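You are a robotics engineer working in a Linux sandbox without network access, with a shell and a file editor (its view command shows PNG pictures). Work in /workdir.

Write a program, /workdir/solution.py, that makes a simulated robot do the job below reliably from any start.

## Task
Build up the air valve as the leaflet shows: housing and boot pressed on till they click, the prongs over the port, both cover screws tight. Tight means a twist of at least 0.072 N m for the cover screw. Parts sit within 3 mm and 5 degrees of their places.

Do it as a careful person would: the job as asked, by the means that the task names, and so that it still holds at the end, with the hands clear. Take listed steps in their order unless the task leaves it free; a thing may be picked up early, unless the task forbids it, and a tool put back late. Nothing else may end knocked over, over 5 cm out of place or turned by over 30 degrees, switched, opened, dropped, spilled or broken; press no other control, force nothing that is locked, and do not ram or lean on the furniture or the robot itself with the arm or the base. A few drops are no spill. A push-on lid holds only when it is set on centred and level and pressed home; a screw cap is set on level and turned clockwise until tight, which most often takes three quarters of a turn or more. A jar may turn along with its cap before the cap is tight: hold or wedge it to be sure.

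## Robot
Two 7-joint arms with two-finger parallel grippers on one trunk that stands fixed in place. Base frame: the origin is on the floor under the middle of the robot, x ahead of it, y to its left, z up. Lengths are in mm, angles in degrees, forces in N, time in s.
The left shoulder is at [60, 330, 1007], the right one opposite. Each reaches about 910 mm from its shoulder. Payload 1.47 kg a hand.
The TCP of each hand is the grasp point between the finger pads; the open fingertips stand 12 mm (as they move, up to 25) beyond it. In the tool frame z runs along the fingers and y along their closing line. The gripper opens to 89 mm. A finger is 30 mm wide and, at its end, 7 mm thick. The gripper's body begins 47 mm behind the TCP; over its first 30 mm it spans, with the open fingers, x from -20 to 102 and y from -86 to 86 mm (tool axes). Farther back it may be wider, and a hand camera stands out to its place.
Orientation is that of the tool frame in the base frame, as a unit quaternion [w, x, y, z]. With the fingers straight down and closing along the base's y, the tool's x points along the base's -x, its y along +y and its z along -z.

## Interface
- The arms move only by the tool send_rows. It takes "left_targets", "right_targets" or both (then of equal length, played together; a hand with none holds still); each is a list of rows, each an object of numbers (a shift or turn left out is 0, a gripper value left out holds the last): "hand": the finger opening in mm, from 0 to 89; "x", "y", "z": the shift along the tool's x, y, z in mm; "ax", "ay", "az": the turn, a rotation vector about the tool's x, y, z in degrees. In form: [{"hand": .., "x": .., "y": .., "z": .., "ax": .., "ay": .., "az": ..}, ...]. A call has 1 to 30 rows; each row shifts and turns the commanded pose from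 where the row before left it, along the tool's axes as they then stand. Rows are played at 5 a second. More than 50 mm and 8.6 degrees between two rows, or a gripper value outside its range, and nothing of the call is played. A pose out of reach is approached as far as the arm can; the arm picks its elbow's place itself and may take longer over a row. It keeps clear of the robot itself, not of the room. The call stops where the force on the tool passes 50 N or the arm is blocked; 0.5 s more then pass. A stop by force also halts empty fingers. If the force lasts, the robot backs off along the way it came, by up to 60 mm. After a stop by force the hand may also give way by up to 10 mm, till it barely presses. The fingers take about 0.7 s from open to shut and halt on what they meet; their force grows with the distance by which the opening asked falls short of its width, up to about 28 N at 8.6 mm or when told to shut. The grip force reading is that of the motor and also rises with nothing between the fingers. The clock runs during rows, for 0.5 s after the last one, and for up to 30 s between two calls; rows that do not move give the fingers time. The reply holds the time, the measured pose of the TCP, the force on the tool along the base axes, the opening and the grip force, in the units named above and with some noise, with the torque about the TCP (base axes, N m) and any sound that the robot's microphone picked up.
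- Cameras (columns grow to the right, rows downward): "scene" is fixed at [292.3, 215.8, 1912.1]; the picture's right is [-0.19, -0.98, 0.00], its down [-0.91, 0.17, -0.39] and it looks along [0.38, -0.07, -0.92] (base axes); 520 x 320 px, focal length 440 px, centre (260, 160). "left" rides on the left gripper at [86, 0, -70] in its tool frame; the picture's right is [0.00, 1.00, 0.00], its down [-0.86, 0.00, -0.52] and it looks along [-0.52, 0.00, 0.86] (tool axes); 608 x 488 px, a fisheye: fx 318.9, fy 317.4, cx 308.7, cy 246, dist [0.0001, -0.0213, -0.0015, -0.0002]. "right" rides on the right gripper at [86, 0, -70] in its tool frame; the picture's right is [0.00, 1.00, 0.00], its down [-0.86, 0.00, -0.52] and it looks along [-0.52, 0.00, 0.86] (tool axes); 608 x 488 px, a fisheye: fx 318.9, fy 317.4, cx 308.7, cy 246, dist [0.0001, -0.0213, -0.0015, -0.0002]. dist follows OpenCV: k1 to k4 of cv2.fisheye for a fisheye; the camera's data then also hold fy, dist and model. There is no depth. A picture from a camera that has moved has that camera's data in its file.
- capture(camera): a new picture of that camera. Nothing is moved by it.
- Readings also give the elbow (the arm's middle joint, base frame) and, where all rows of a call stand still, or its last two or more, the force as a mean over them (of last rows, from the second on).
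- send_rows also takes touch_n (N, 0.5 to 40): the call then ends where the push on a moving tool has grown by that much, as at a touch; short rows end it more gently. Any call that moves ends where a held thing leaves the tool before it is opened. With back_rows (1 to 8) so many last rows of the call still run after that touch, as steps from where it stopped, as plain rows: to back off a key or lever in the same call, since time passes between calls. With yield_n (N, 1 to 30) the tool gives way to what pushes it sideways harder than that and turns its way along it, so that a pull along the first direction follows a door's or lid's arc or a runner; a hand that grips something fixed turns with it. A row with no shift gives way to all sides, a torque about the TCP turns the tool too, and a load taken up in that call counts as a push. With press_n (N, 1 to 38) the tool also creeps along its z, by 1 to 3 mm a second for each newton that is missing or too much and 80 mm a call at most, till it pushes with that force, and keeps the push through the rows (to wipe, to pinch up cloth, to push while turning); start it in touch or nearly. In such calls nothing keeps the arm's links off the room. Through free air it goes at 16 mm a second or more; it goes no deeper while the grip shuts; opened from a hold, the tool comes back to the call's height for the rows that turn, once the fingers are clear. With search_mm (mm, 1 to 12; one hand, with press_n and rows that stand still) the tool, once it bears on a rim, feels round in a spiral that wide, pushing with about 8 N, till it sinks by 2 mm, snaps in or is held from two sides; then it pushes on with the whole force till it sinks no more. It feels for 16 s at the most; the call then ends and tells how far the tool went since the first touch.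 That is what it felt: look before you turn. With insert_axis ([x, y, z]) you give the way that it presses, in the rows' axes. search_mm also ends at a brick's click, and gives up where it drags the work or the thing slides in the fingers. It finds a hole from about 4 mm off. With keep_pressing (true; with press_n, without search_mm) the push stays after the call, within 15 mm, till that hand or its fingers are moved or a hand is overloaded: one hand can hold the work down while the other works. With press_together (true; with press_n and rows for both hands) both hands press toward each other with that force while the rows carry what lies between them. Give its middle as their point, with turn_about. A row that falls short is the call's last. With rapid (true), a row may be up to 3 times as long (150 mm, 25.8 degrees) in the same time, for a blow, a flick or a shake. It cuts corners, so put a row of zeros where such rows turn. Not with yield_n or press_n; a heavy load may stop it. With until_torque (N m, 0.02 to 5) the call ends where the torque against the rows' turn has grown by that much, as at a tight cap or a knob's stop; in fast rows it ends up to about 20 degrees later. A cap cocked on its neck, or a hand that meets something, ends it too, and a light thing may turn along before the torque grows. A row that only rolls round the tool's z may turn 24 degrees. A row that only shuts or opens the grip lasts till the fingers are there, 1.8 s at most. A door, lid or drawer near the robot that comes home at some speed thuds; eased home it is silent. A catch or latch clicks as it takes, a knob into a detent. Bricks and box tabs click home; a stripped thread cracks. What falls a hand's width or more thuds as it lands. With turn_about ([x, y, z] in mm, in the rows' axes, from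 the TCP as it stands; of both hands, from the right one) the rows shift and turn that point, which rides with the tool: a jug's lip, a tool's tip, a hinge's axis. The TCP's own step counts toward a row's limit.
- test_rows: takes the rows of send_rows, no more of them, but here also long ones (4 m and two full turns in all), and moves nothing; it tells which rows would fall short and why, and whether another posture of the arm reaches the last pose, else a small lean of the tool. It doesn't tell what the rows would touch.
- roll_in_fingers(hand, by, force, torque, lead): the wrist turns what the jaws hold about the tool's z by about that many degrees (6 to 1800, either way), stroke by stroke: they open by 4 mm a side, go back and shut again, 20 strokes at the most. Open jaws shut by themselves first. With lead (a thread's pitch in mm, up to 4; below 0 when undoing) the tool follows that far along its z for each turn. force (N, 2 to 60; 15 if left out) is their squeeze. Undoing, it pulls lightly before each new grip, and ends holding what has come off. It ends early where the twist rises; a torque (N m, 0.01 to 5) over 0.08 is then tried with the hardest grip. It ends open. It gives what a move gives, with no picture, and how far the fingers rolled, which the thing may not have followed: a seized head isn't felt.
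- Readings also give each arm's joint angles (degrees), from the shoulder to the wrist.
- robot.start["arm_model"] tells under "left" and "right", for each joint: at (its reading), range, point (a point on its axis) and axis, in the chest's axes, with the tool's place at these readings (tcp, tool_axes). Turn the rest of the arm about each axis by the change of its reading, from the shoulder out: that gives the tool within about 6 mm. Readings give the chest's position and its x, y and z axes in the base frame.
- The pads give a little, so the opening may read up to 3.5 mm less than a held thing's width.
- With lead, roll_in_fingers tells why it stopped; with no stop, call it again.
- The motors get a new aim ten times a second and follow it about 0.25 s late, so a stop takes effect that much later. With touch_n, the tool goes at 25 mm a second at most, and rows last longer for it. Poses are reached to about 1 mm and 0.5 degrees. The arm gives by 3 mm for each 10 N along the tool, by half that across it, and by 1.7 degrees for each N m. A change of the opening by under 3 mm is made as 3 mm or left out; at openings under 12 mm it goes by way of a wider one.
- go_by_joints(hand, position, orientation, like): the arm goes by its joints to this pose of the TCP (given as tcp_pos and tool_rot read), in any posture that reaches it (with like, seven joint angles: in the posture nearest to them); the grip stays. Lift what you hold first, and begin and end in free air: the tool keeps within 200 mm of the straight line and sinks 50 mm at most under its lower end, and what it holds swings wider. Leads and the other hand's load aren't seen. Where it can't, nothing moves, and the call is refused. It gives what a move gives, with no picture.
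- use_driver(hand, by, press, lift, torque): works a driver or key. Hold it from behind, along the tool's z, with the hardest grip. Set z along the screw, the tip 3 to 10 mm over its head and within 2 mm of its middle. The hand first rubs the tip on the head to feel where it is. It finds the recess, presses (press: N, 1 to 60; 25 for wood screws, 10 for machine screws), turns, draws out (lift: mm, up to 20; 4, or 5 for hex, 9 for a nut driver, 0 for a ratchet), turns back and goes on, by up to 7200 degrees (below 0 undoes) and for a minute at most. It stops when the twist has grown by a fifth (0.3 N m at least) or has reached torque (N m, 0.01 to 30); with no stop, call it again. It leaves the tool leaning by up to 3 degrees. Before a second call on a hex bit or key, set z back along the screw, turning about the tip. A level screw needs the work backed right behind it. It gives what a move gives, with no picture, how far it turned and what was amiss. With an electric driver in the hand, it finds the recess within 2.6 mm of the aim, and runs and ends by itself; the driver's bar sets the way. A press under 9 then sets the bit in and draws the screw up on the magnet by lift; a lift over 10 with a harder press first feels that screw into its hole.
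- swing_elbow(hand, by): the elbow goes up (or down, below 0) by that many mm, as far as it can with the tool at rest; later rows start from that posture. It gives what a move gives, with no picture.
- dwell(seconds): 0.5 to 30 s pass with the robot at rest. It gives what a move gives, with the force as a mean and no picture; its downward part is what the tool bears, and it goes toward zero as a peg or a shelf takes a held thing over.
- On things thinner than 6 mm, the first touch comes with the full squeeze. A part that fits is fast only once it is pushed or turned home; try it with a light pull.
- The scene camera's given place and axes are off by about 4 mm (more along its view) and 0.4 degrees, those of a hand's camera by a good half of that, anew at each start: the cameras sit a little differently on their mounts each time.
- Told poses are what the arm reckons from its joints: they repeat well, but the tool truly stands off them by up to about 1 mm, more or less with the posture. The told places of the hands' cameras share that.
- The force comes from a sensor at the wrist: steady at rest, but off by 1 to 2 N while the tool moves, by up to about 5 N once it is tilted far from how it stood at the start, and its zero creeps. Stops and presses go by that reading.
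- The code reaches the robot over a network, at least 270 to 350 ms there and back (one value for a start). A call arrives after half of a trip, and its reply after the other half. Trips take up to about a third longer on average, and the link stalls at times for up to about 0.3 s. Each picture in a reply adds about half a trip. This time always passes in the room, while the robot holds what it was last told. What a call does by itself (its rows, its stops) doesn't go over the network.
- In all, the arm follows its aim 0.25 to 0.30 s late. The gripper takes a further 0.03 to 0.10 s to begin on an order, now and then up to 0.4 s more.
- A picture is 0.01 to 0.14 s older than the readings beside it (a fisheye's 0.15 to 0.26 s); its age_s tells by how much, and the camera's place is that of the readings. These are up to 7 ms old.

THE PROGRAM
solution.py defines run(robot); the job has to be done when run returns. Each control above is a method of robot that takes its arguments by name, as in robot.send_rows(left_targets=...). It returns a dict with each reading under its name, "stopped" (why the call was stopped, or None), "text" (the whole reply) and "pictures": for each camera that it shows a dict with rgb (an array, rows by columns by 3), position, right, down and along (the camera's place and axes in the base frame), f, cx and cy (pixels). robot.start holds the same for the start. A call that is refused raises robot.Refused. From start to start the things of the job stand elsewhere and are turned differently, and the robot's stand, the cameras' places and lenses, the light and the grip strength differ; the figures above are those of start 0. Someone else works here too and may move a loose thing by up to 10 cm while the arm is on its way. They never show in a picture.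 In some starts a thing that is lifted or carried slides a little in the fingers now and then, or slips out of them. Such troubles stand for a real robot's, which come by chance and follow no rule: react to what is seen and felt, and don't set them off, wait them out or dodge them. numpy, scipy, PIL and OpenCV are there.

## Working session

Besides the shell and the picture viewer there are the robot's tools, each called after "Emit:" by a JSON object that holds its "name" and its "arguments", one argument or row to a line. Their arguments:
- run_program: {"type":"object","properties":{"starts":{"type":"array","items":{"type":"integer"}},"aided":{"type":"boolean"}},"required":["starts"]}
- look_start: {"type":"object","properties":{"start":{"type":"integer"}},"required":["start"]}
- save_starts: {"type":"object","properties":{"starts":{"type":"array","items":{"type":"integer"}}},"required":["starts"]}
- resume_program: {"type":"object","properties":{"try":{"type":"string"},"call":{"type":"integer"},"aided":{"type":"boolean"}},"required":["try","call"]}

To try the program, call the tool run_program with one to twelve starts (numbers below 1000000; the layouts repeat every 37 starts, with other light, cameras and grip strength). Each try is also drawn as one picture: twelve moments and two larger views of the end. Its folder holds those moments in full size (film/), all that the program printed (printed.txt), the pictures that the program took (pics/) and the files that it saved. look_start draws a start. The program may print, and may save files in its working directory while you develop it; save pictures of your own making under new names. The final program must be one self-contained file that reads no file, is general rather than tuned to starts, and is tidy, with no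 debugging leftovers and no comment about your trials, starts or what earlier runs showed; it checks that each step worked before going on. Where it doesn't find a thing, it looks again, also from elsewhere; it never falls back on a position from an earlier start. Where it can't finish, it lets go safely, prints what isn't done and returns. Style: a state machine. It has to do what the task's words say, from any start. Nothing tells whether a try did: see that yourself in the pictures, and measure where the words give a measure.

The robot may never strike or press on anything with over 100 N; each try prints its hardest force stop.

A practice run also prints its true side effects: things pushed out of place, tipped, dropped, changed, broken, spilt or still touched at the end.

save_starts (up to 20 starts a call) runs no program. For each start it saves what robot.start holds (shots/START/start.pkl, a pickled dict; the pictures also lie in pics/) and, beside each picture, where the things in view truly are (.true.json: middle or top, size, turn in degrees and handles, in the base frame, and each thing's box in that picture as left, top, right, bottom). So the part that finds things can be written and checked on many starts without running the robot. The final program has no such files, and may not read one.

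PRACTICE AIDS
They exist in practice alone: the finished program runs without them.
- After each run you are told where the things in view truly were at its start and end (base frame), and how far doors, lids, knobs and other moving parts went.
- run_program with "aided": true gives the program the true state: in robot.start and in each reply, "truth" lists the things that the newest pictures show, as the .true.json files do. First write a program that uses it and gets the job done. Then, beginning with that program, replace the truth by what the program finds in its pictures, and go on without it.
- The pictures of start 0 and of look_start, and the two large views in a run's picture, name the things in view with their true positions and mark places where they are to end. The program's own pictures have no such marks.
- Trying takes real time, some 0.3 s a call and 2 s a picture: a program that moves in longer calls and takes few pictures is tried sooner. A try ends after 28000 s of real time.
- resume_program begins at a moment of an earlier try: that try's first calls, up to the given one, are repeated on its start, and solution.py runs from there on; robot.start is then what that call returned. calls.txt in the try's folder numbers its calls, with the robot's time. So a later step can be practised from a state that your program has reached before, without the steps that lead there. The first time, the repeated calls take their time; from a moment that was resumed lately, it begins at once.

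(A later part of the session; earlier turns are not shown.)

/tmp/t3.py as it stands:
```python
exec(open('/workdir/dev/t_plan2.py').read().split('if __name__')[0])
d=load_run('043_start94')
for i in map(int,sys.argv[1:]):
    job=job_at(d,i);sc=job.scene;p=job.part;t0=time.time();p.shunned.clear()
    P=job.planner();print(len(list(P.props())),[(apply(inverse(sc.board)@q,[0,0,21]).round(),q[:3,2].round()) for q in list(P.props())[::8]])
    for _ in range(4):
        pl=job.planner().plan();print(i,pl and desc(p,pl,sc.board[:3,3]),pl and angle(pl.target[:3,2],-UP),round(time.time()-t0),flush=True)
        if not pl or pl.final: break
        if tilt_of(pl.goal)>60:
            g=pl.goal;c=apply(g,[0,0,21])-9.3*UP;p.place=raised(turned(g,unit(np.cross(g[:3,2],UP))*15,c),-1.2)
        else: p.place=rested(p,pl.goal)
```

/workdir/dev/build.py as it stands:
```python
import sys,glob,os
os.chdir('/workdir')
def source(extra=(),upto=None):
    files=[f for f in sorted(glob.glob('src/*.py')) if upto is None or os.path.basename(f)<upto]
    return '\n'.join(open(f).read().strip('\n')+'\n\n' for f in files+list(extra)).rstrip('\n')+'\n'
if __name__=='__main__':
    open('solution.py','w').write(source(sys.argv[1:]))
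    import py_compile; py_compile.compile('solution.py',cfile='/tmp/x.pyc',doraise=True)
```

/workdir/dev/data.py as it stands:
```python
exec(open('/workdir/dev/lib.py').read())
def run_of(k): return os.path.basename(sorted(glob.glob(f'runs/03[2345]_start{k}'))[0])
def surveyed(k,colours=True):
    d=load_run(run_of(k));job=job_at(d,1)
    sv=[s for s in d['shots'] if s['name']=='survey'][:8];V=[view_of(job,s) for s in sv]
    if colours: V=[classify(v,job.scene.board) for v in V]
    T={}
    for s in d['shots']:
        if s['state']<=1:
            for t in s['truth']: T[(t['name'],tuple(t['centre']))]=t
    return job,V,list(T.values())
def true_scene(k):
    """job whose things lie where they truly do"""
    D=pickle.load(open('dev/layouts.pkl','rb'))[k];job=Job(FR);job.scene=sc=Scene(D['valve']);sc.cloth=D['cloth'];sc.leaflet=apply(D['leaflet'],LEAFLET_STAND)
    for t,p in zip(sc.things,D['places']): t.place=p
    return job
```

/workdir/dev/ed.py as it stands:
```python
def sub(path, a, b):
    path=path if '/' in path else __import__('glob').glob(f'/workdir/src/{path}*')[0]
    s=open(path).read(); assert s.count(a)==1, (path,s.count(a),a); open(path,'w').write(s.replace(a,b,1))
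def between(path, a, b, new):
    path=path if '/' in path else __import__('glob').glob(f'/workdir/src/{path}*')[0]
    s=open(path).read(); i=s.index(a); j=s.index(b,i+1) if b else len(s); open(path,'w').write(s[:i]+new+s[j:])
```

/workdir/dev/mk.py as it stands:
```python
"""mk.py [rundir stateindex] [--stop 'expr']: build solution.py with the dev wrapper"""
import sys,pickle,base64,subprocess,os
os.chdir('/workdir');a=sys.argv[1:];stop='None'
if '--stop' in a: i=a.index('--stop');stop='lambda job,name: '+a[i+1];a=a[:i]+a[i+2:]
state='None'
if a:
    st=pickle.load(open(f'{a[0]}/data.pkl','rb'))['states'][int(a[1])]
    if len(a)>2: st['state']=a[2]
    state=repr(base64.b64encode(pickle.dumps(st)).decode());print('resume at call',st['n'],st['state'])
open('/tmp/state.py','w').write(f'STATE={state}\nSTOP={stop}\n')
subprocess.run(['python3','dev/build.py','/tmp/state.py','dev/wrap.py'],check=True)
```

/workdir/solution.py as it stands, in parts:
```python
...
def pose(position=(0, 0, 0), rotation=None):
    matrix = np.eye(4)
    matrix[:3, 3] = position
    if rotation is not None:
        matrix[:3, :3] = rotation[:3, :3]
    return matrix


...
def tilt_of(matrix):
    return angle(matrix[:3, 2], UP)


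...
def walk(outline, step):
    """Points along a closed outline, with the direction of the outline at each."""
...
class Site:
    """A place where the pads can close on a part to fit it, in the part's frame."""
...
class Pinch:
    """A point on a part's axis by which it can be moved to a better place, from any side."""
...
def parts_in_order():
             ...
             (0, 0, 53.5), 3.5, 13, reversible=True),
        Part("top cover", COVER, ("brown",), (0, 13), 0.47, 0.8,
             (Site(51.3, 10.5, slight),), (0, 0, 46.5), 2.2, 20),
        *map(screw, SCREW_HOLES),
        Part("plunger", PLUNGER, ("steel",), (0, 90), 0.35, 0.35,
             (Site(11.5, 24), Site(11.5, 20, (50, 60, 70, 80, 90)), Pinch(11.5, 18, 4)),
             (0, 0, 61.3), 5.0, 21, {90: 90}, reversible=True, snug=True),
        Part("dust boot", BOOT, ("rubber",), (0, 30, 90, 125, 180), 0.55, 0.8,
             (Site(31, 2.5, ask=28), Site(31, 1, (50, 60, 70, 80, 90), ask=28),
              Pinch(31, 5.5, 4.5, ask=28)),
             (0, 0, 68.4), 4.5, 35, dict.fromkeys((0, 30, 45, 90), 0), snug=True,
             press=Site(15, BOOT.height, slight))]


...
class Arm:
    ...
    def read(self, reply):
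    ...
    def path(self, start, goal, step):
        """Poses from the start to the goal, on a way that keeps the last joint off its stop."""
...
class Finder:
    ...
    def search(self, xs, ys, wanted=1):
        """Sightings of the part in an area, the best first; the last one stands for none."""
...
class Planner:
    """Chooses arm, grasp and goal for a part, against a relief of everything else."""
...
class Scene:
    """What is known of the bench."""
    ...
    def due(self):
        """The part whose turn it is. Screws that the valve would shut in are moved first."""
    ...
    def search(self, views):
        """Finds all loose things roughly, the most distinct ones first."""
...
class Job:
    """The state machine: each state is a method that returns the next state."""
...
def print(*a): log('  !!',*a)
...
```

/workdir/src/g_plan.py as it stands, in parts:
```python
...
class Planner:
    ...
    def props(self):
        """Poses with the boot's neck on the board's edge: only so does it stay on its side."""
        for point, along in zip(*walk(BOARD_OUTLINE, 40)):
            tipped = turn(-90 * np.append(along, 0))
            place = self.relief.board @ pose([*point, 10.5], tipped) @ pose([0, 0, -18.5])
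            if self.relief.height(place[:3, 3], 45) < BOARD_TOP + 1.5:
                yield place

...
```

```bash
cd /workdir && for f in runs/03[6-9]*/log.txt runs/04[0-3]*/log.txt; do awk -v f=$f '/^#.*PICK dust boot/{p=1;next} /^#/{p=0} p&&/seat\(|RELAY/{print f,$0;p=0}' $f; done | grep -v 'start94\|start57' | cut -c6-120 | sed 's/log.txt//' | grep -v 'tau[0-9] pt[0-9] '
```

```text
037_start13/    seat(r s0 tau10 pt10 tw-88>30 o10 c1.8)
038_start42/    seat(r s0 tau10 pt22 tw-59>40 o10 c1.3)
038_start51/    seat(r s0 tau23 pt23 tw-50>34 o10 c2.3)
038_start53/    seat(r s0 tau0 pt27 tw-69>24 o10 c0.9)
038_start53/    seat(r s0 tau5 pt26 tw-10>24 o10 c1.2)
038_start64/    seat(r s0 tau10 pt10 tw-68>24 o10 c1.4)
038_start69/    seat(r s0 tau10 pt10 tw-38>28 o10 c1.1)
043_start105/    seat(r s0 tau10 pt10 tw-108>30 o10 c3.2)
043_start108/    seat(r s0 tau0 pt24 tw1>24 o10 c0.9)
043_start74/    seat(r s0 tau32 pt32 tw62>31 o10 c3.2)
043_start75/    seat(r s0 tau10 pt10 tw-55>35 o10 c1.7)
043_start89/    seat(r s0 tau32 pt32 tw61>30 o10 c3.1)
043_start93/    seat(r s0 tau5 pt29 tw-89>34 o10 c1.2)
043_start99/    seat(r s0 tau10 pt25 tw-65>24 o10 c1.3)
```

```bash
cd /workdir && python3 - <<'E'
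import sys;sys.path.insert(0,'dev')
from ed import *
sub('b3','''             (Site(31, 2.5, ask=28), Site(31, 1, (50, 60, 70, 80, 90), ask=28),
              Pinch(31, 5.5, 4.5, ask=28)),''','''             (Site(31, 2.5, ask=28), Pinch(31, 5.5, 4.5, ask=28)),''')
E
cat > /tmp/patch.py <<'E'

def _due(self):
    p=self.parts[-1]
    p.rests={90:90} if p.place is not None and tilt_of(p.place)<10 else dict.fromkeys((0,30,45),0)
    return p
Scene.due=_due
_pr=Planner.props
Planner.props=lambda s: _pr(s) if len(s.part.rests)>1 else []
_restore=restore
def restore(job,st):
    _restore(job,st);job.part=job.scene.due()
_pk=Job.pick
def pick(self):
    self.scene.due();self.part.done=getattr(self.part,'done',0)+1;self.part.setbacks=0;return _pk(self)
Job.pick=pick
E
python3 dev/mk.py runs/043_start94 2 --stop 'name=="pick" and getattr(job.part,"done",0)>=5' && cat /tmp/patch.py >> solution.py
```

```text
resume at call 61 locate
```

Emit:
{"name": "resume_program", "arguments": {
  "try": "043_start94",
  "call": 61,
  "aided": true
}}

```text
start 94: the program ran to its end; ended at 459 s after 121 calls; force stops 0; side effects: none; picture: runs/046_start94/film.png
truly, at the start (base frame, mm): inlet spring middle [690.0, 157.0, 755.0], turned 11.0 degrees; inlet poppet middle [442.0, 103.0, 770.0], turned -88.0 degrees; fibre gasket middle [490.0, 345.0, 761.0], turned -90.0 degrees; piston spring middle [411.0, 215.0, 754.0], turned -89.0 degrees; valve piston middle [580.0, 425.0, 763.0], turned -42.0 degrees; rubber buffer middle [607.0, -222.0, 759.0], turned -90.0 degrees; thrust ring middle [607.0, -288.0, 762.0], turned -90.0 degrees; top cover middle [593.0, -120.0, 767.0], turned -90.0 degrees; plunger middle [545.0, -222.0, 771.0], turned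 -90.0 degrees; piston housing middle [587.0, 195.0, 780.0], turned -90.0 degrees; dust boot middle [556.0, -378.0, 750.0], turned 80.0 degrees; cross screwdriver middle [470.0, -195.0, 767.0], turned -90.0 degrees; mounted air valve middle [543.0, 30.0, 802.0], turned -90.0 degrees; valve board middle [545.0, 30.0, 752.0], turned -90.0 degrees
truly, at the end (base frame, mm): inlet spring middle [690.0, 157.0, 755.0], turned 11.0 degrees; inlet poppet middle [442.0, 103.0, 770.0], turned -88.0 degrees; fibre gasket middle [490.0, 345.0, 761.0], turned -90.0 degrees; piston spring middle [411.0, 215.0, 754.0], turned -89.0 degrees; valve piston middle [580.0, 425.0, 763.0], turned -42.0 degrees; rubber buffer middle [607.0, -222.0, 759.0], turned -90.0 degrees; thrust ring middle [607.0, -288.0, 762.0], turned -90.0 degrees; top cover middle [593.0, -120.0, 767.0], turned -90.0 degrees; plunger middle [545.0, -222.0, 771.0], turned -90.0 degrees; piston housing middle [587.0, 195.0, 780.0], turned -90.0 degrees; cover screw middle [629.0, 104.0, 755.0], turned 117.0 degrees; dust boot middle [379.0, 5.0, 750.0], turned -100.0 degrees; mounted air valve middle [543.0, 30.0, 802.0], turned -90.0 degrees; valve board middle [545.0, 30.0, 752.0], turned -90.0 degrees; cross screwdriver middle [470.0, -195.0, 767.0], turned -90.0 degrees
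```

```bash
cd /workdir; cat runs/046_start94/log.txt | cut -c1-220
```

```text
#0 LOCATE dust boot call 61 t 124 j [-26 -48  35]
   examine dust boot f1.29 s1.15 u0.0 t180
   examine inlet poppet f1.42 s0.57 u0.9 t29
   examine rubber buffer f1.12 s0.57 u1.3 t19
   at [  10.6 -407.5    9. ] tilt 180.0 TRUE-me [ 0.2 -0.2 -0.5] tilt 180/180
#1 PICK dust boot call 67 t 136 j [-61  30  60]
   RELAY(r s1 tau145 pt35 tw14>-0 o10 c34.0) ->t90 [-123.2  260.1]
   refine 1 f0.76 s0.97 d [ 2.3  0.6 -0. ]
   refine 3 f1.11 s0.97 d [ 0.  -0.  -0.1]
   feel 0 tool-goal [ 0.4 -0.5 -0.6] F [ 0.   1.3 -1.1] gap 41.3
#2 PUT_DOWN dust boot call 76 t 165 j [-21  52  31]
   feel 1 tool-goal [ 0.5 -0.1  5.9] F [-0.9 -2.8  1.8] gap 29.4
#3 LOCATE dust boot call 81 t 178 j [56 55 27]
   examine dust boot f1.22 s1.05 u0.0 t0
   examine dust boot f1.25 s1.06 u0.0 t0
   examine inlet poppet f1.20 s0.61 u0.0 t0
   examine rubber buffer f0.84 s0.39 u0.8 t21
   at [-133.9  265.   -12. ] tilt 0.0 TRUE-me [ 0.7  0.2 -0.5] tilt 0/0
#4 PICK dust boot call 88 t 198 j [ 21  -7 -15]
   RELAY(r s1 tau65 pt65 tw-6>90 o10 c34.7) ->t90 [-154.   -40.3]
   refine 1 f3.40 s1.17 d [0.4 0.3 0. ]
   refine 3 f1.56 s1.01 d [ 1.6 -0.2 -0. ]
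   feel 1 tool-goal [ 1.3 -0.8  0.9] F [-1.4 -3.5  2.9] gap 41.3
#5 PUT_DOWN dust boot call 104 t 247 j [105  74 -50]
     [105] send_rows: right hand out of reach, approached as far as the arm can: row 4 (row 4: the arm would meet the other arm; short by 31.0 mm and 0.0 degrees)
   parked True [ 18.1   0.3 -18.2  94.7   0.1  84.7  -0.1]
   feel 1 tool-goal [-0.6  1.1  3.2] F [-0.6 -0.6  0.9] gap 29.1
#6 LOCATE dust boot call 111 t 266 j [45 28  8]
   examine dust boot f1.03 s0.87 u1.3 t83
   examine dust boot f1.26 s1.29 u1.2 t180
   examine inlet poppet f1.36 s0.62 u0.7 t34
   examine rubber buffer f0.79 s0.29 u0.7 t33
   at [-154.6   -5.2    7.9] tilt 179.6 TRUE-me [-0.6  0.5  0.6] tilt 180/180
#7 PICK dust boot call 117 t 278 j [46 10 -2]
   RELAY(l s1 tau145 pt35 tw-93>-0 o10 c34.0) ->t90 [-123.8 -339.9]
   refine 1 f0.59 s0.96 d [-0.7 -0.6 -0. ]
   refine 3 f1.03 s1.09 d [-0.9  0.1 -0.1]
   feel 1 tool-goal [ 0.4 -0.3  1.2] F [0.2 0.3 0.8] gap 40.3
#8 PUT_DOWN dust boot call 133 t 327 j [ 63  32 -10]
   feel 0 tool-goal [-0.6  0.1 -0. ] F [-0.1  0.1 -0.1] gap 28.8
#9 LOCATE dust boot call 138 t 340 j [ 94  61 -33]
   examine dust boot f0.98 s0.64 u-1.4 t88
   examine inlet poppet f1.39 s0.48 u0.0 t0
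   examine rubber buffer f1.13 s0.77 u0.6 t91
  !! What was taken for the dust boot is the rubber buffer.
   at [  62.3 -251.9    0. ] tilt 0.0 TRUE-me [-177.5  -87.8   -6.5] tilt 96/0
#10 LOCATE dust boot call 145 t 358 j [ 37  -8 -35]
   examine dust boot f0.96 s0.46 u0.0 t0
   examine inlet poppet f1.13 s0.54 u14.2 t16
   examine rubber buffer f0.90 s1.12 u-0.0 t0
  !! What was taken for the dust boot is the rubber buffer.
   at [-123.8 -340.4    4.5] tilt 90.5 TRUE-me [-1.9  1.1 -0.4] tilt 96/91
#11 LOCATE dust boot call 154 t 381 j [ 22  17 -11]
   examine dust boot f1.11 s0.66 u2.6 t80
   examine inlet poppet f1.37 s0.38 u0.0 t0
   examine rubber buffer f1.10 s0.66 u1.0 t92
   at [-124.3 -341.2    3.6] tilt 80.0 TRUE-me [-1.1 -0.3 -1.4] tilt 96/80
#12 PICK dust boot call 163 t 404 j [ 30  -7 -27]
   RELAY(r s1 tau45 pt35 tw10>-18 o10 c6.6) ->t30 [-159.2  -28.9]
   refine 1 f0.52 s0.74 d [1.8 0.4 0. ]
   refine 4 f0.92 s0.67 d [ 0.1  0.1 -0. ]
   feel 0 tool-goal [ 0.4 -0.2 -0.4] F [-0.2  0.9 -0.6] gap 41.3
#13 PUT_DOWN dust boot call 171 t 435 j [ 34  26 -31]
   feel 1 tool-goal [-0.3 -0.4  7.3] F [-0.6 -1.   0.8] gap 29.1
#14 LOCATE dust boot call 176 t 446 j [ 67  12 -15]
   examine dust boot f1.19 s1.37 u0.0 t0
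   examine dust boot f1.19 s1.37 u0.0 t0
   examine inlet poppet f1.45 s0.82 u3.5 t0
   examine rubber buffer f0.82 s0.68 u0.0 t0
   at [-165.9  -25.3  -12. ] tilt 0.0 TRUE-me [-0.2  0.5 -0.5] tilt 0/0
#15 PICK dust boot call 182 t 458 j [41  9  3]
END t 457.9 calls 182
```

```bash
cd /workdir && python3 - <<'E'
import sys;sys.path.insert(0,'dev')
from ed import *
sub('g','pose([*point, 10.5], tipped) @ pose([0, 0, -18.5])','pose([*point, 11.5], tipped) @ pose([0, 0, -17])')
E
python3 dev/build.py && awk 'length>100{print FILENAME": "FNR}' solution.py; wc solution.py; python3 - <<'E'
import ast,re,collections
s=open('/workdir/solution.py').read();t=ast.parse(s)
words=collections.Counter(re.findall(r'[A-Za-z_]\w*',s))
for n in ast.walk(t):
    if isinstance(n,(ast.FunctionDef,ast.ClassDef)) and words[n.name]<2 and words[n.name.upper()]<1: print('unused def',n.name)
    if isinstance(n,ast.Name) and isinstance(n.ctx,ast.Store) and words[n.id]<2: print('unused name',n.id,n.lineno)
    if isinstance(n,ast.Attribute) and isinstance(n.ctx,ast.Store) and words[n.attr]<2: print('unused attr',n.attr)
    if isinstance(n,ast.alias) and words[(n.asname or n.name)]<2: print('unused import',n.name)
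    if isinstance(n,ast.FunctionDef):
        st={x.id for x in ast.walk(n) if isinstance(x,ast.Name) and isinstance(x.ctx,ast.Store)}|{a.arg for a in n.args.args}
        ld={x.id for x in ast.walk(n) if isinstance(x,ast.Name) and isinstance(x.ctx,ast.Load)}
        if st-ld-{'_','self'}: print('unused local',n.name,st-ld-{'_','self'})
print([l for l in s.split('\n') if re.search(r'truth|open\(|pickle|start \d|trial|earlier',l)])
E
cat src/c_vision.py
```

```text
  2304  13601 114325 solution.py
unused def __call__
unused local tools {'shape'}
[]

# -------------------------------------------------------------------------------------- vision


def gripper_boxes(gap):
    """The gripper as boxes (x0, x1, y0, y1, z0, z1) of the tool frame."""
    tip, y = tip_length(gap), gap / 2
    finger = [(-16, 16, y, y + 6.5, tip - 41, tip), (-9, 9, y, y + 12, tip - 41, tip - 9),
              (-16, 16, y - 2, y + 20, tip - 52, tip - 40), (-16, 16, 0, y + 32, -75, tip - 52),
              (-9, 9, 0, y + 51, -75, tip - 64)]
    other = [(x0, x1, -y1, -y0, z0, z1) for x0, x1, y0, y1, z0, z1 in finger]
    return np.array(finger + other + [(-22, 25, -51, 51, -82, -46)], float)


def box_points(box, step, edges_only=False):
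    points = lattice(*(span(low, high, step) for low, high in box.reshape(3, 2)))
    return points[((points == box[::2]) | (points == box[1::2])).sum(1) > edges_only]


class Gripper:
    """The gripper as a thing that can hide others."""

    def __init__(self, gap):
        self.boxes = gripper_boxes(gap)

    def hides(self, points, eye):
        low, high = ((self.boxes[:, None, k::2] - points) / (eye - points + 1e-9) for k in (0, 1))
        enter, leave = np.minimum(low, high).max(-1), np.maximum(low, high).min(-1)
        return ((enter < leave) & (leave > 0) & (enter < 1)).any(0)


class View:
    """A picture of a hand camera."""

    def __init__(self, picture, arm):
        self.arm, self.tool, self.gap = arm, arm.tool, arm.gap
        axes = np.column_stack([picture[name] for name in ("right", "down", "along")])
        self.told = pose(picture["position"], Rotation.from_matrix(axes).as_matrix())
        self.focal = np.array([picture["f"], picture["fy"]])
        self.middle = np.array([picture["cx"], picture["cy"]])
        self.lens = [*picture["dist"][::-1], 1.0]
        self.rgb = picture["rgb"]
        self.image = cv2.GaussianBlur(picture["rgb"].astype(np.float32), (0, 0), 0.6)
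        self.slopes = [cv2.Scharr(self.image, -1, dx, 1 - dx, scale=1 / 32) for dx in (1, 0)]
        self.open = np.zeros(self.image.shape[:2], np.uint8)
        cv2.circle(self.open, np.round(self.middle).astype(int).tolist(), 300, 1, -1)
        self.open[:3] = self.open[-3:] = 0
        self.whole = self.open.copy()
        for box in gripper_boxes(arm.gap):
            points = box_points(box + [-1, 1, -1, 1, 0, 1], 12)
            hull = cv2.convexHull(self.project(apply(self.tool, points[points[:, 2] > -90])))
            cv2.fillConvexPoly(self.open, np.round(hull).astype(np.int32), 0)

    @property
    def camera(self):
        return self.told @ self.arm.mount

    def with_fingers(self):
        """The same view with the fingers not masked out."""
        view = copy.copy(self)
        view.open = self.whole
        return view

    def project(self, points):
        camera = self.camera
        local = (points - camera[:3, 3]) @ camera[:3, :3]
        off_axis = np.hypot(local[..., 0], local[..., 1]) + 1e-9
        theta = np.arctan2(off_axis, local[..., 2])
        scale = self.arm.zoom * theta * np.polyval(self.lens, theta ** 2) / off_axis
        return (self.middle + self.focal * local[..., :2] * scale[..., None]).astype(np.float32)

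    def sample(self, image, pixels, method=cv2.INTER_LINEAR):
        return cv2.remap(image, pixels.astype(np.float32), None, method)

    def shows(self, pixels):
        column, row = np.moveaxis(np.round(pixels).astype(int), -1, 0)
        rows, columns = self.open.shape
        return self.open[np.clip(row, 0, rows - 1), np.clip(column, 0, columns - 1)] > 0

    def unhidden(self, points, things):
        """Which points can be seen past the gripper and the things, given as (shape, pose)."""
        seen = self.shows(self.project(points))
        for shape, place in things:
            back = inverse(place)
            seen[seen] = ~shape.hides(apply(back, points[seen]), apply(back, self.camera[:3, 3]))
        return seen


class Edges:
    """The visible edges of a shape in a view, each with the image edges found across it."""

    def __init__(self, view, shape, place, others, reach):
        self.view = view
        eye = view.camera[:3, 3]
        points, tangents = shape.outline(apply(inverse(place), eye))
        tangents = tangents @ place[:3, :3].T
        world = apply(place, points)
        seen = (view.unhidden(world, [(shape, place), *others])
                & (abs(np.sum(unit(world - eye) * tangents, 1)) < 0.95))
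        self.points, world = points[seen], world[seen]
        self.pixels = view.project(world)
        along = unit(view.project(world + 0.3 * tangents[seen]) - self.pixels)
        self.across = along[:, ::-1] * [1, -1]
        self.gain = np.column_stack([self.offset(world + step) for step in np.eye(3)])
        self.found = self.strength = np.zeros((0, 1))
        if not seen.any():
            return
        steps = np.arange(-reach - 0.5, reach + 0.6, 0.5)
        strip = self.pixels[:, None] + steps[:, None] * self.across[:, None]
        dx, dy = (sum(view.sample(slope, strip + side * along[:, None], cv2.INTER_CUBIC)
                      for side in (-0.8, 0.8)) for slope in view.slopes)
        slope, skew = (np.linalg.norm(dx * d[:, None, :1] + dy * d[:, None, 1:], axis=2)
                       for d in (self.across, along))
        before, peak, after = slope[:, :-2], slope[:, 1:-1], slope[:, 2:]
        is_peak = (peak >= before) & (peak > after) & view.shows(strip[:, 1:-1])
        bend = np.maximum(2 * peak - before - after, 1e-6)
        self.found = steps[1:-1] + 0.25 * (after - before) / bend * is_peak
        light = view.sample(view.image, strip).mean(2)[:, 1:-1] + 20
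        contrast = np.maximum(peak - 1.5 * skew[:, 1:-1], 0) / light
        self.strength = is_peak * contrast ** 2 / (contrast ** 2 + 0.12 ** 2)

    def offset(self, world):
        return np.sum((self.view.project(world) - self.pixels) * self.across, 1)

    def match(self, place, blur):
        """How far each edge is from its match in the image, in pixels, and how sure that is."""
        miss = self.found - self.offset(apply(place, self.points))[:, None]
        weight = self.strength * np.exp(-0.5 * (miss / blur) ** 2)
        total = weight.sum(1)
        return (weight * miss).sum(1) / (total + 1e-9), total / (total + 0.15), weight.max(1)

    def jacobian(self, place, about):
        arms = apply(place, self.points) - about
        return np.hstack([self.gain, np.radians(np.cross(arms, self.gain))])


def moved(place, step, about):
    return shifted(turned(place, step[3:], about), step[:3])


BLURS = (6.0, 4.0, 2.6, 1.7, 1.1, 0.8)
EDGE_NOISE = 2.0        # pixels; generous, since the errors of neighbouring points go together


def fit(shape, guess, views, doubt, others=(), blurs=BLURS[2:], frame=None):
    """Moves the guess till its edges match.

    `doubt` is how far off the guess may be along and about the axes of `frame`. Returns the pose
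    and, for every visible edge point, how well the pictures bear it out (0 to 1).
    """
    frame = pose(apply(guess, shape.centre)) if frame is None else frame
    axes, pivot = np.kron(np.eye(2), frame[:3, :3]), apply(inverse(guess), frame[:3, 3])
    place, total, stiffness = guess, np.zeros(6), axes / np.square(doubt) @ axes.T
    for blur in blurs:
        edges = [Edges(view, shape, place, others, np.ceil(2.2 * blur)) for view in views]
        for _ in range(4):
            about = apply(place, pivot)
            miss, weight, _ = map(np.concatenate, zip(*(e.match(place, blur) for e in edges)))
            rows = np.vstack([e.jacobian(place, about) for e in edges])
            weighted = rows.T * weight / max(EDGE_NOISE, 1.5 * blur) ** 2
            step = np.linalg.solve(weighted @ rows + stiffness, weighted @ miss - stiffness @ total)
            place, total = moved(place, step, about), total + step
    return place, np.concatenate([e.match(place, 1.0)[2] for e in edges])


def borne_out(support):
    return support.sum() / (len(support) + 10)


def pose_in_hand(shape, hold, view, may_shift):
    """A held part's pose in the tool's frame, and how well it shows there.

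    It is taken to sit as it was grasped, unless it may shift and shows much better slid or swung.
    """
    skin, pad = apply(hold, shape.skin), gripper_boxes(view.gap)[0]
    distance = np.linalg.norm(np.maximum(np.maximum(pad[::2] - skin, skin - pad[1::2]), 0), axis=1)
    contact = apply(view.tool, skin[distance < distance.min() + 1].mean(0) * [1, 0, 1])
    place, closing = view.tool @ hold, view.tool[:3, 1]
    upward = unit(UP - closing * closing[2])
    attempt = functools.partial(
        fit, shape, views=[view.with_fingers()], others=[(Gripper(view.gap), view.tool)],
        frame=pose(contact, np.column_stack([np.cross(closing, upward), closing, upward])))
    best, support = attempt(place, doubt=(0.4, 0.3, 0.3, 3, 0.5, 3), blurs=BLURS[3:])
    score = borne_out(support)
    needed = max(score + 0.16, 1.55 * score)
    for slide, swung in itertools.product((0, 4, 9), (0, -12, 12, -25, 25)) if may_shift else ():
        guess = shifted(turned(place, swung * closing, contact), -slide * upward)
        found, support = attempt(guess, doubt=(0.15, 0.3, 3, 3, 5, 3))
        if borne_out(support) > max(score, needed):
            best, score = found, borne_out(support)
    return inverse(view.tool) @ best, score


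def calibrate(shape, place, views):
    """Finds the thing's pose and the true mounts of the cameras together."""
    arms = list({view.arm: None for view in views})
    doubt = np.array([5, 5, 0.12, 0.3, 0.3, 5] + [2, 2, 2, 0.3, 0.3, 0.3, 0.005] * len(arms))
    total = np.zeros(len(doubt))
    for blur in BLURS + BLURS[-1:]:
        edges = [Edges(view, shape, place, (), np.ceil(2.2 * blur)) for view in views]
        for _ in range(4):
            about = apply(place, shape.centre)
            normal, pull = np.diag(doubt ** -2.0), -total / doubt ** 2
            for e in edges:
                camera, first = e.view.camera, 6 + 7 * arms.index(e.view.arm)
                rows = np.zeros((len(e.points), len(doubt)))
                rows[:, :6] = e.jacobian(place, about)
                rows[:, first:first + 6] = -(e.jacobian(place, camera[:3, 3])
                                             @ np.kron(np.eye(2), camera[:3, :3]))
                rows[:, first + 6] = np.sum((e.pixels - e.view.middle) * e.across, 1)
                miss, weight, _ = e.match(place, blur)
                weighted = rows.T * weight / max(EDGE_NOISE, 1.5 * blur) ** 2
                normal, pull = normal + weighted @ rows, pull + weighted @ miss
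            step = np.linalg.solve(normal, pull)
            place, total = moved(place, step[:6], about), total + step
            for arm, change in zip(arms, step[6:].reshape(-1, 7)):
                arm.mount = arm.mount @ pose(change[:3], turn(change[3:6]))
                arm.zoom *= 1 + change[6]
    return place, np.concatenate([e.match(place, 1.0)[2] for e in edges])
```

```bash
cd /workdir && cat src/f_search.py
```

```text
# ---------------------------------------------------------------------------- finding the parts

# Mean and spread of (log red/green, log blue/green, log brightness), relative to the table.
COLOURS = {"table": ((0, 0, 0), (0.025, 0.035, 0.5)),
           "board": ((0.03, -0.09, 0.25), (0.03, 0.06, 0.5)),
           "steel": ((-0.095, 0.135, 0.45), (0.035, 0.045, 0.5)),
           "rubber": ((-0.1, 0.15, -0.5), (0.035, 0.05, 0.4)),
           "brown": ((0.02, 0.14, -0.6), (0.06, 0.05, 0.4)),
           "brass": ((0.08, -0.49, 0.1), (0.06, 0.12, 0.6)),
           "red": ((0.55, 0.02, -0.2), (0.17, 0.08, 0.7)),
           "green": ((-0.42, -0.07, -0.4), (0.13, 0.08, 0.7)),
           "blue": ((-0.5, 0.5, -0.3), (0.15, 0.15, 0.7))}
GREYS = {"steel", "rubber", "brown"}        # light and shade turn these into one another


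def classify(view, board):
    """Gives the view, for every colour, the chance that each pixel has it."""
    red, green, blue = np.moveaxis(np.log(view.image + 2), 2, 0)
    features = np.dstack([red - green, blue - green, (red + green + blue) / 3])
    wood = lattice(span(*BENCH[:2], 9), span(*BENCH[2:], 9), [-6])
    on_board = (abs(wood[:, :2]) < [105, 360]).all(1)
    pixels = view.project(apply(board, wood))
    samples = view.sample(features, pixels[None])[0] - np.outer(on_board, COLOURS["board"][0])
    shown = view.shows(pixels)
    samples = samples[shown] if shown.any() else samples
    miss = np.linalg.norm((samples - np.median(samples, axis=0))[:, :2], axis=1)
    features -= np.median(samples[miss <= np.percentile(miss, 65)], axis=0)
    likelihood = {}
    for name, (mean, spread) in COLOURS.items():
        distance = np.square((features - np.float32(mean)) / np.float32(spread)).sum(2)
        likelihood[name] = (1 + distance / 6) ** -4.5 / float(np.prod(spread))
    total = sum(likelihood.values())
    view.colours = {name: value / total for name, value in likelihood.items()}
    view.brightness = features[..., 2].copy()
    view.yellowness = -features[..., 1] * (view.colours["table"] + view.colours["board"])
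    border = apply(board, at_height(walk(rectangle(*BENCH), 10)[0], TABLE_TOP - BOARD_TOP))
    view.bench = cv2.fillPoly(np.zeros_like(view.open),
                              [np.round(view.project(border)).astype(np.int32)], 1) * view.open
    return view


def on_plane(view, image, xs, ys, z):
    """The image laid on a level plane, and how much each cell of that counts."""
    points = lattice(xs, ys, [z]).reshape(len(xs), len(ys), 3)
    pixels, sight = view.project(points), view.camera[:3, 3] - points
    weight = 1e4 * sight[..., 2] ** 2 / np.sum(sight ** 2, -1) ** 2
    return view.sample(image, pixels), (weight * view.shows(pixels)).astype(np.float32)


def mosaic(views, images, xs, ys, z):
    """The mean of the images on a level plane."""
    layers = [on_plane(view, image, xs, ys, z) for view, image in zip(views, images)]
    values, weights = np.swapaxes(layers, 0, 1)
    return (values * weights).sum(0) / (weights.sum(0) + 1e-3)


def find_board(views):
    """The rough pose of the board, from its colour and the blue plate in its middle."""
    xs, ys = np.arange(300, 950, 4.0), np.arange(-650, 650, 4.0)
    wood = mosaic(views, [view.yellowness for view in views], xs, ys, BOARD_TOP) / 0.09
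    plate = mosaic(views, [view.colours["blue"] for view in views], xs, ys, BOARD_TOP)
    cells = lattice(np.arange(-200, 201, 4.0), np.arange(-420, 421, 4.0), [0])
    best = (-np.inf, None)
    for yaw in range(-24, 25, 2):
        x, y, _ = abs(cells @ turn(yaw * UP)).T.reshape(3, 101, 211)
        rim = np.maximum(x - 105, y - 360)
        outline = np.where(abs(rim) < 25, -np.clip(rim / 4, -1, 1), 0).astype(np.float32)
        middle = ((x < 52) & (y < 72)).astype(np.float32)
        outline[outline < 0] *= outline[outline > 0].sum() / -outline[outline < 0].sum()
        score = (cv2.filter2D(wood, -1, outline, borderType=cv2.BORDER_CONSTANT)
                 + cv2.filter2D(plate, -1, middle, borderType=cv2.BORDER_CONSTANT))
        i, j = np.unravel_index(score.argmax(), score.shape)
        if score[i, j] > best[0]:
            best = (score[i, j], pose([xs[i], ys[j], BOARD_TOP], turn(yaw * UP)))
    return best[1]


def find_leaflet(views, board):
    """The pose of the leaflet, from the step in brightness at its foot."""
    xs, ys = board[0, 3] + np.arange(60, 330, 3.0), board[1, 3] + np.arange(-600, 600, 3.0)
    light = mosaic(views, [np.clip(view.brightness, 0, 0.7) for view in views], xs, ys, TABLE_TOP)
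    cells = lattice(np.arange(-120, 121, 3.0), np.arange(-240, 241, 3.0), [0])
    best = (-np.inf, None)
    for yaw in np.arange(-21, 22, 1.5):
        x, y, _ = (cells @ turn(yaw * UP)).T.reshape(3, 81, 161)
        foot = np.where(abs(y) < 210, np.sign(x), -1.0 * (x > 0)) * (abs(x) < 12) * (abs(y) < 240)
        score = cv2.filter2D(light, -1, foot.astype(np.float32), borderType=cv2.BORDER_REPLICATE)
        i, j = np.unravel_index(score.argmax(), score.shape)
        if score[i, j] > best[0]:
            best = (score[i, j], pose([xs[i], ys[j], TABLE_TOP], turn(yaw * UP) @ LEAFLET_LEAN))
    return fit(LEAFLET, best[1], views, (2, 4, 0.1, 0.1, 0.1, 1), blurs=BLURS)[0]


def cover_up(view, mask, cloud):
    """Clears the pixels of the mask that the cloud of points covers."""
    if not len(cloud):
        return
    column, row = np.round(view.project(cloud)).astype(int).T
    inside = (column >= 0) & (column < mask.shape[1]) & (row >= 0) & (row < mask.shape[0])
    covered = np.zeros(mask.shape, np.uint8)
    covered[row[inside], column[inside]] = 1
    scale = view.focal[0] / np.linalg.norm(cloud.mean(0) - view.camera[:3, 3])
    mask[cv2.dilate(covered, disc(int(np.ceil(1.6 * scale)))) > 0] = 0


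def colour_share(part, place, views, masks, others):
    """How much of the part's visible surface has its colours; masked pixels count little."""
    skin, shares, weights = apply(place, part.shape.skin[::3]), [0.0], [1.0]
    for view, mask in zip(views, masks):
        pixels = view.project(skin[view.unhidden(skin, [(part.shape, place), *others])])[None]
        if pixels.size:
            shares.extend(sum(view.sample(view.colours[name], pixels)[0] for name in part.colours))
            weights.extend(0.15 + view.sample(mask, pixels)[0])
    return np.average(shares, weights=weights)


def resting_guesses(part, views, masks, relief, middle):
    """Poses of the part, at rest on the valve near the middle, that cover much of its colour."""
    skin = part.shape.skin[::1 + len(part.shape.skin) // 90]
    spots = middle + lattice(*[span(-60, 60, 5)] * 2, [0])
    yaws = [0] if part.shape.round else range(0, 360, 30)
    places = np.array([shifted(stance, spot) for spot in spots
                       for stance in stances(part.shape, part.tilts[:1 + 9 * part.shape.round],
                                             yaws, 45)])
    places[:, 2, 3] -= relief.clearance(places, skin, 0)
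    points = (skin @ places[:, :3, :3].swapaxes(1, 2) + places[:, None, :3, 3]).astype(np.float32)
    share = sum(view.sample(view.colours[name] * mask, view.project(points)).mean(1)
                for view, mask in zip(views, masks) for name in part.colours) / len(views)
    centres, guesses = points.mean(1), []
    share[centres[:, 2] < BOARD_TOP + 80] = 0
    while len(guesses) < 12 and share.max() > 0.3:
        guesses.append(places[share.argmax()])
        share[(np.linalg.norm(centres - centres[share.argmax()], axis=1) < 8)
              & (abs(places[:, :3, 2] @ guesses[-1][:3, 2]) > 0.95)] = 0
    return guesses


def stances(shape, tilts, yaws, step=None):
    """Poses of a shape with its centre over the origin and its lowest point at height 0."""
    found = []
    for tilt, yaw in itertools.product(tilts, yaws):
        apart = 360 if tilt % 180 == 0 else step or (15 if 60 < tilt < 100 else 30)
        for direction in range(0, 360, apart):
            rotation = turn(tilt * heading(direction)) @ turn(yaw * UP)
            x, y, _ = rotation @ shape.centre
            found.append(pose([-x, -y, -(shape.skin @ rotation[2]).min()], rotation))
    return found


@dataclass
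class Sighting:
    place: np.ndarray
    fill: float                 # how much of the part's colour is in its silhouette; 1 is usual
    sharpness: float = 0.0      # how well its edges show; 1 is usual
    unsupported: float = 0.0    # how far it would hang in the air or sink into the bench

    @property
    def convincing(self):
        return (self.fill + max(self.sharpness - 1, 0) > 0.3 and self.sharpness > 0.6
                and self.merit > 1.8)

    @property
    def merit(self):
        return (min(self.fill, 1.5) + 2 * min(self.sharpness, 1.5)
                - 0.2 * np.clip(self.unsupported - 1, 0, 5))


class Finder:
    """Looks for a part in some views, leaving out what is known to be something else."""

    def __init__(self, part, views, relief, clouds):
        self.part, self.shape, self.views, self.relief = part, part.shape, views, relief
        self.cell = max(0.7, self.shape.radius / 24)
        self.half = int((1.6 * self.shape.radius + 12) / self.cell)
        self.skin = self.shape.skin[::1 + len(self.shape.skin) // 5000]
        self.masks = [view.bench.copy() for view in views]
        for view, mask in zip(views, self.masks):
            for cloud in clouds:
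                cover_up(view, mask, cloud)
        colours = set(part.colours) | (GREYS if GREYS & set(part.colours) else set())
        self.evidence = [mask * (sum(view.colours[name] for name in colours)
                                 / np.float32(0.5 * part.solidity) - 1)
                         for view, mask in zip(views, self.masks)]

    def spots(self, xs, ys, count):
        """The places where most of the part's colours are gathered."""
        z = BOARD_TOP + min(self.shape.height / 2, 28) - 6
        size, share = 0.6 * min(self.shape.radius, 45), 1.0
        steps = np.arange(-24, 25) * (xs[1] - xs[0])
        distance = np.hypot(steps, steps[:, None])
        if self.shape.height < 0.3 * self.shape.radius:     # a flat ring
            distance = 3 * (distance - self.shape.profile[:, 0].mean())
        kernel = np.exp(-0.5 * (distance / size) ** 2)
        for name in self.part.colours:
            images = [view.colours[name] * mask for view, mask in zip(self.views, self.masks)]
            gathered = cv2.filter2D(mosaic(self.views, images, xs, ys, z), -1, kernel)
            share *= np.maximum(gathered / kernel.sum(), 0) ** (1 / len(self.part.colours))
        share *= self.relief.height(lattice(xs, ys, [0]), 4).reshape(share.shape) < BOARD_TOP + 22
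        peaks = np.argwhere((share == ndimage.maximum_filter(share, 3)) & (share > 0.03))
        spots = []
        for i, j in sorted(peaks, key=lambda cell: -share[tuple(cell)]):
            spot = np.array([xs[i], ys[j], z])
            if all(np.linalg.norm((spot - other)[:2]) > max(10, size)
                   for other in spots + self.part.ruled_out):
                spots.append(spot)
        return spots[:count]

    def best_views(self, point, count=4):
        """The indices of the views that show this place best."""
        near = point + np.vstack([np.eye(3), -np.eye(3)]) * min(self.shape.radius, 30)
        worth = []
        for view in self.views:
            sight = view.camera[:3, 3] - point
            worth.append(view.unhidden(near + 8 * UP, [(self.relief, np.eye(4))]).mean() ** 2
                         * sight[2] ** 2 / (sight @ sight) ** 2)
        return [i for i in np.argsort(worth)[::-1][:count] if worth[i] > 0.08 * max(worth)]

    def patches(self, spot, slide):
        """For each good view: the eye's offset, the evidence round the spot, and its weight."""
        steps = np.arange(-self.half - slide, self.half + slide + 1) * self.cell
        for i in self.best_views(spot):
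            evidence, weight = on_plane(self.views[i], self.evidence[i], spot[0] + steps,
                                        spot[1] + steps, spot[2])
            yield self.views[i].camera[:3, 3] - spot, evidence * weight, weight.mean()

    def silhouette(self, place, spot, eye):
        points = apply(place, self.skin) - spot
        shadow = eye[:2] + (points[:, :2] - eye[:2]) * eye[2] / (eye[2] - points[:, 2:])
        cells = np.clip(shadow / self.cell + self.half + 0.5, 0, 2 * self.half).astype(int)
        image = np.zeros((2 * self.half + 1,) * 2, np.float32)
        image[cells[:, 0], cells[:, 1]] = 1
        size = 2 * int(0.65 * self.shape.step / self.cell + 1) + 1
        return cv2.morphologyEx(image, cv2.MORPH_CLOSE, np.ones((size, size), np.uint8))

    def match(self, spot, poses, reach):
        """Shifts each pose by up to `reach`, to where its silhouette holds most of the colour."""
        slide = int(reach / self.cell)
        size = (fft.next_fast_len(2 * (self.half + slide) + 1, real=True),) * 2
        spectra = np.zeros((len(poses), size[0], size[0] // 2 + 1), np.complex64)
        usual = 1e-9
        for eye, evidence, weight in self.patches(spot, slide):
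            silhouettes = np.array([self.silhouette(place, spot, eye) for place in poses])
            spectra += fft.rfft2(evidence, size) * fft.rfft2(silhouettes, size).conj()
            usual += silhouettes.sum() / len(poses) * weight
        scores = fft.irfft2(spectra, size)[:, :2 * slide + 1, :2 * slide + 1]
        found = []
        for score, place in zip(scores, poses):
            i, j = np.unravel_index(score.argmax(), score.shape)
            shift = self.cell * np.array([i - slide, j - slide, 0])
            found.append(Sighting(shifted(place, shift), score[i, j] / usual))
        return sorted(found, key=lambda sighting: -sighting.fill)

    def fill(self, place):
        """The colour inside the silhouette, less the same colour just outside of it."""
        spot, total, usual = apply(place, self.shape.centre), 0.0, 1e-9
        for eye, evidence, weight in self.patches(spot, 0):
            inside = self.silhouette(place, spot, eye)
            near, far = (cv2.dilate(inside, disc(int(r / self.cell + 1))) for r in (1.5, 5))
            total += np.sum(evidence * inside - np.maximum(evidence, 0) * (far - near))
            usual += inside.sum() * weight
        return total / usual

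    def refine(self, place, doubt=(4, 4, 1, 12, 12, 12)):
        """Fits the edges from this guess."""
        views = [self.views[i] for i in self.best_views(apply(place, self.shape.centre))]
        if not views:
            return Sighting(place, 0.0)
        place, support = fit(self.shape, place, views, doubt, [(self.relief, np.eye(4))])
        sharpness = borne_out(support) / self.part.sharpness
        above, below = (self.relief.clearance(place, self.skin, margin) for margin in (2, -2))
        return Sighting(place, self.fill(place), sharpness, max(above, -below))

    def settle(self, sighting):
        """The part at rest on a level surface, if the pictures agree with that."""
        place, centre = sighting.place, apply(sighting.place, self.shape.centre)
        rest = min((*self.part.rests.values(), 0, 180), key=lambda tilt: abs(tilt - tilt_of(place)))
        if abs(rest - tilt_of(place)) > 20:
            return sighting
        place = turned(place, unit(np.cross(UP, place[:3, 2])) * (rest - tilt_of(place)), centre)
        lowest = apply(place, self.shape.skin)[:, 2].min()
        floor = min(self.floors(centre), key=lambda z: abs(z - lowest))
        settled = self.refine(raised(place, floor - lowest), (2, 2, 0.02, 0.05, 0.05, 6))
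        return settled if settled.merit > sighting.merit - 0.25 else sighting

    def floors(self, spot):
        around = spot + lattice(*[span(-1, 1, 0.1) * self.shape.radius] * 2, [0])
        ground = self.relief.height(around)
        return [z for z in (TABLE_TOP, BOARD_TOP, RAIL_TOP)
                if (abs(ground - z) < 1.5).any()] or [BOARD_TOP]

    def examine(self, spot, tries=3):
        """The best explanation of a spot as this part."""
        def ranked(at, tilts, yaws, reach):
            return self.match(at, [shifted(stance, [at[0], at[1], z]) for z in self.floors(at)
                                   for stance in stances(self.shape, tilts, yaws)], reach)

        yaws, reach = [0], 5 + 0.6 * self.shape.radius
        if not self.shape.round:
            first = ranked(spot, [0], range(0, 360, 8), reach)[0]
            if first.fill < -0.2:
                return first
            spot = np.append(apply(first.place, self.shape.centre)[:2], spot[2])
            yaws, reach = bearing(first.place[:3, 0]) + np.array([-6, 0, 6]), 12
        sightings, guesses = ranked(spot, self.part.tilts, yaws, reach), []
        if sightings[0].fill < 0.1:
            return sightings[0]
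        for tilt in self.part.tilts:
            guesses.append(next(s for s in sightings if abs(tilt_of(s.place) - tilt) < 1))
        for sighting in sightings:
            if len(guesses) < len(self.part.tilts) + tries and all(
                    angle(sighting.place[:3, 2], guess.place[:3, 2]) > 11 for guess in guesses):
                guesses.append(sighting)
        refined = [self.refine(guess.place) for guess in guesses
                   if guess is guesses[0] or guess.fill > sightings[0].fill - 0.4]
        return self.settle(max(refined, key=lambda sighting: sighting.merit))

    def search(self, xs, ys, wanted=1):
        """Sightings of the part in an area, the best first; the last one stands for none."""
        sightings = []
        for spot in self.spots(xs, ys, 5 + wanted):
            sightings.append(self.examine(spot, 1))
            if sum(s.fill > 0.6 and s.sharpness > 1.15 for s in sightings) >= wanted:
                break
        return [*sorted((s for s in sightings if s.merit > 0.8), key=lambda s: -s.merit),
                Sighting(None, 0.0)]
```

```bash
cd /workdir && export OMP_NUM_THREADS=1 && (timeout 400 python3 dev/t_smoke.py 20 2>&1 | tail -8); python3 /tmp/t3.py 92 | tail -3; python3 dev/build.py; rm -rf /tmp/src_047; cp -r src /tmp/src_047; cp solution.py /tmp/solution_047.py; tail -5 solution.py
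```

```text
orient None ; locate screw (array([75.3, 76.2,  1.9]), 81, -17); pick screw (array([75.3, 76.2,  1.9]), 81, -17); put_down screw (array([75.3, 76.2,  1.9]), 81, -17); locate spring ; pick spring ; aim spring ; seat spring ; verify spring ; locate poppet ; pick poppet ; aim poppet ; seat poppet ; verify poppet ; locate gasket ; pick gasket ; PICK: the fingers met something on the way to the fibre gasket
recover gasket ; locate gasket ; pick gasket ; aim gasket ; seat gasket ; verify gasket ; locate housing ; pick housing ; aim housing ; seat housing ; verify housing ; press housing ; verify housing ; locate spring ; pick spring ; put_down spring ; locate spring ; pick spring ; aim spring ; seat spring ; verify spring ; locate piston ; pick piston ; PICK: the fingers met something on the way to the valve piston
recover piston ; locate piston ; pick piston ; PICK: the fingers met something on the way to the valve piston
recover piston ; locate piston ; pick piston ; aim piston ; seat piston ; verify piston ; locate buffer ; pick buffer ; aim buffer ; seat buffer ; verify buffer ; locate ring ; pick ring ; aim ring ; seat ring ; verify ring ; locate cover ; pick cover ; aim cover ; seat cover ; verify cover ; locate screw (array([ 142.2, -269.4,  -10.1]), 81, -117); pick screw (array([ 142.2, -269.4,  -10.1]), 81, -117); aim screw (array([ 142.2, -269.4,  -10.1]), 81, -117); seat screw (array([ 142.2, -269.4,  -10.1]), 81, -117); verify screw (array([  7.3,  46.5, 138. ]), 0, 167); locate screw (array([-151.1,  -21.7,  -10.1]), 81, -70); pick screw (array([-151.1,  -21.7,  -10.1]), 81, -70); aim screw (array([-151.1,  -21.7,  -10.1]), 81, -70); seat screw (array([-151.1,  -21.7,  -10.1]), 81, -70); verify screw (array([  7.3, -46.5, 138. ]), 0, -51); tighten screw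 (array([  7.3,  46.5, 143.5]), 0, 0); tighten screw (array([  7.3, -46.5, 143.5]), 0, 0); locate plunger ; pick plunger ; aim plunger ; seat plunger ; verify plunger ; locate boot ; pick boot ; PICK: the fingers met something on the way to the dust boot
recover boot ; locate boot ; pick boot ; put_down boot ; locate boot ; pick boot ; aim boot ; seat boot ; verify boot ; press boot ; verify boot ; finish None ; The valve is built up.
567 calls 72 s
92  RELAY(r s1 tau145 pt35 tw24>-0 o10 c34.0 ->t90 [-122  260]) 55.00000000008039 8
92  RELAY(l s1 tau40 pt35 tw-0>6 o10 c6.6 ->t30 [-159  -29]) 15.110398846424886 22
92  seat(r s0 tau5 pt5 tw60>40 o10 c0.5) 5.000000001309862 22
        return State.DONE


def run(robot):
    Job(robot).run()
```

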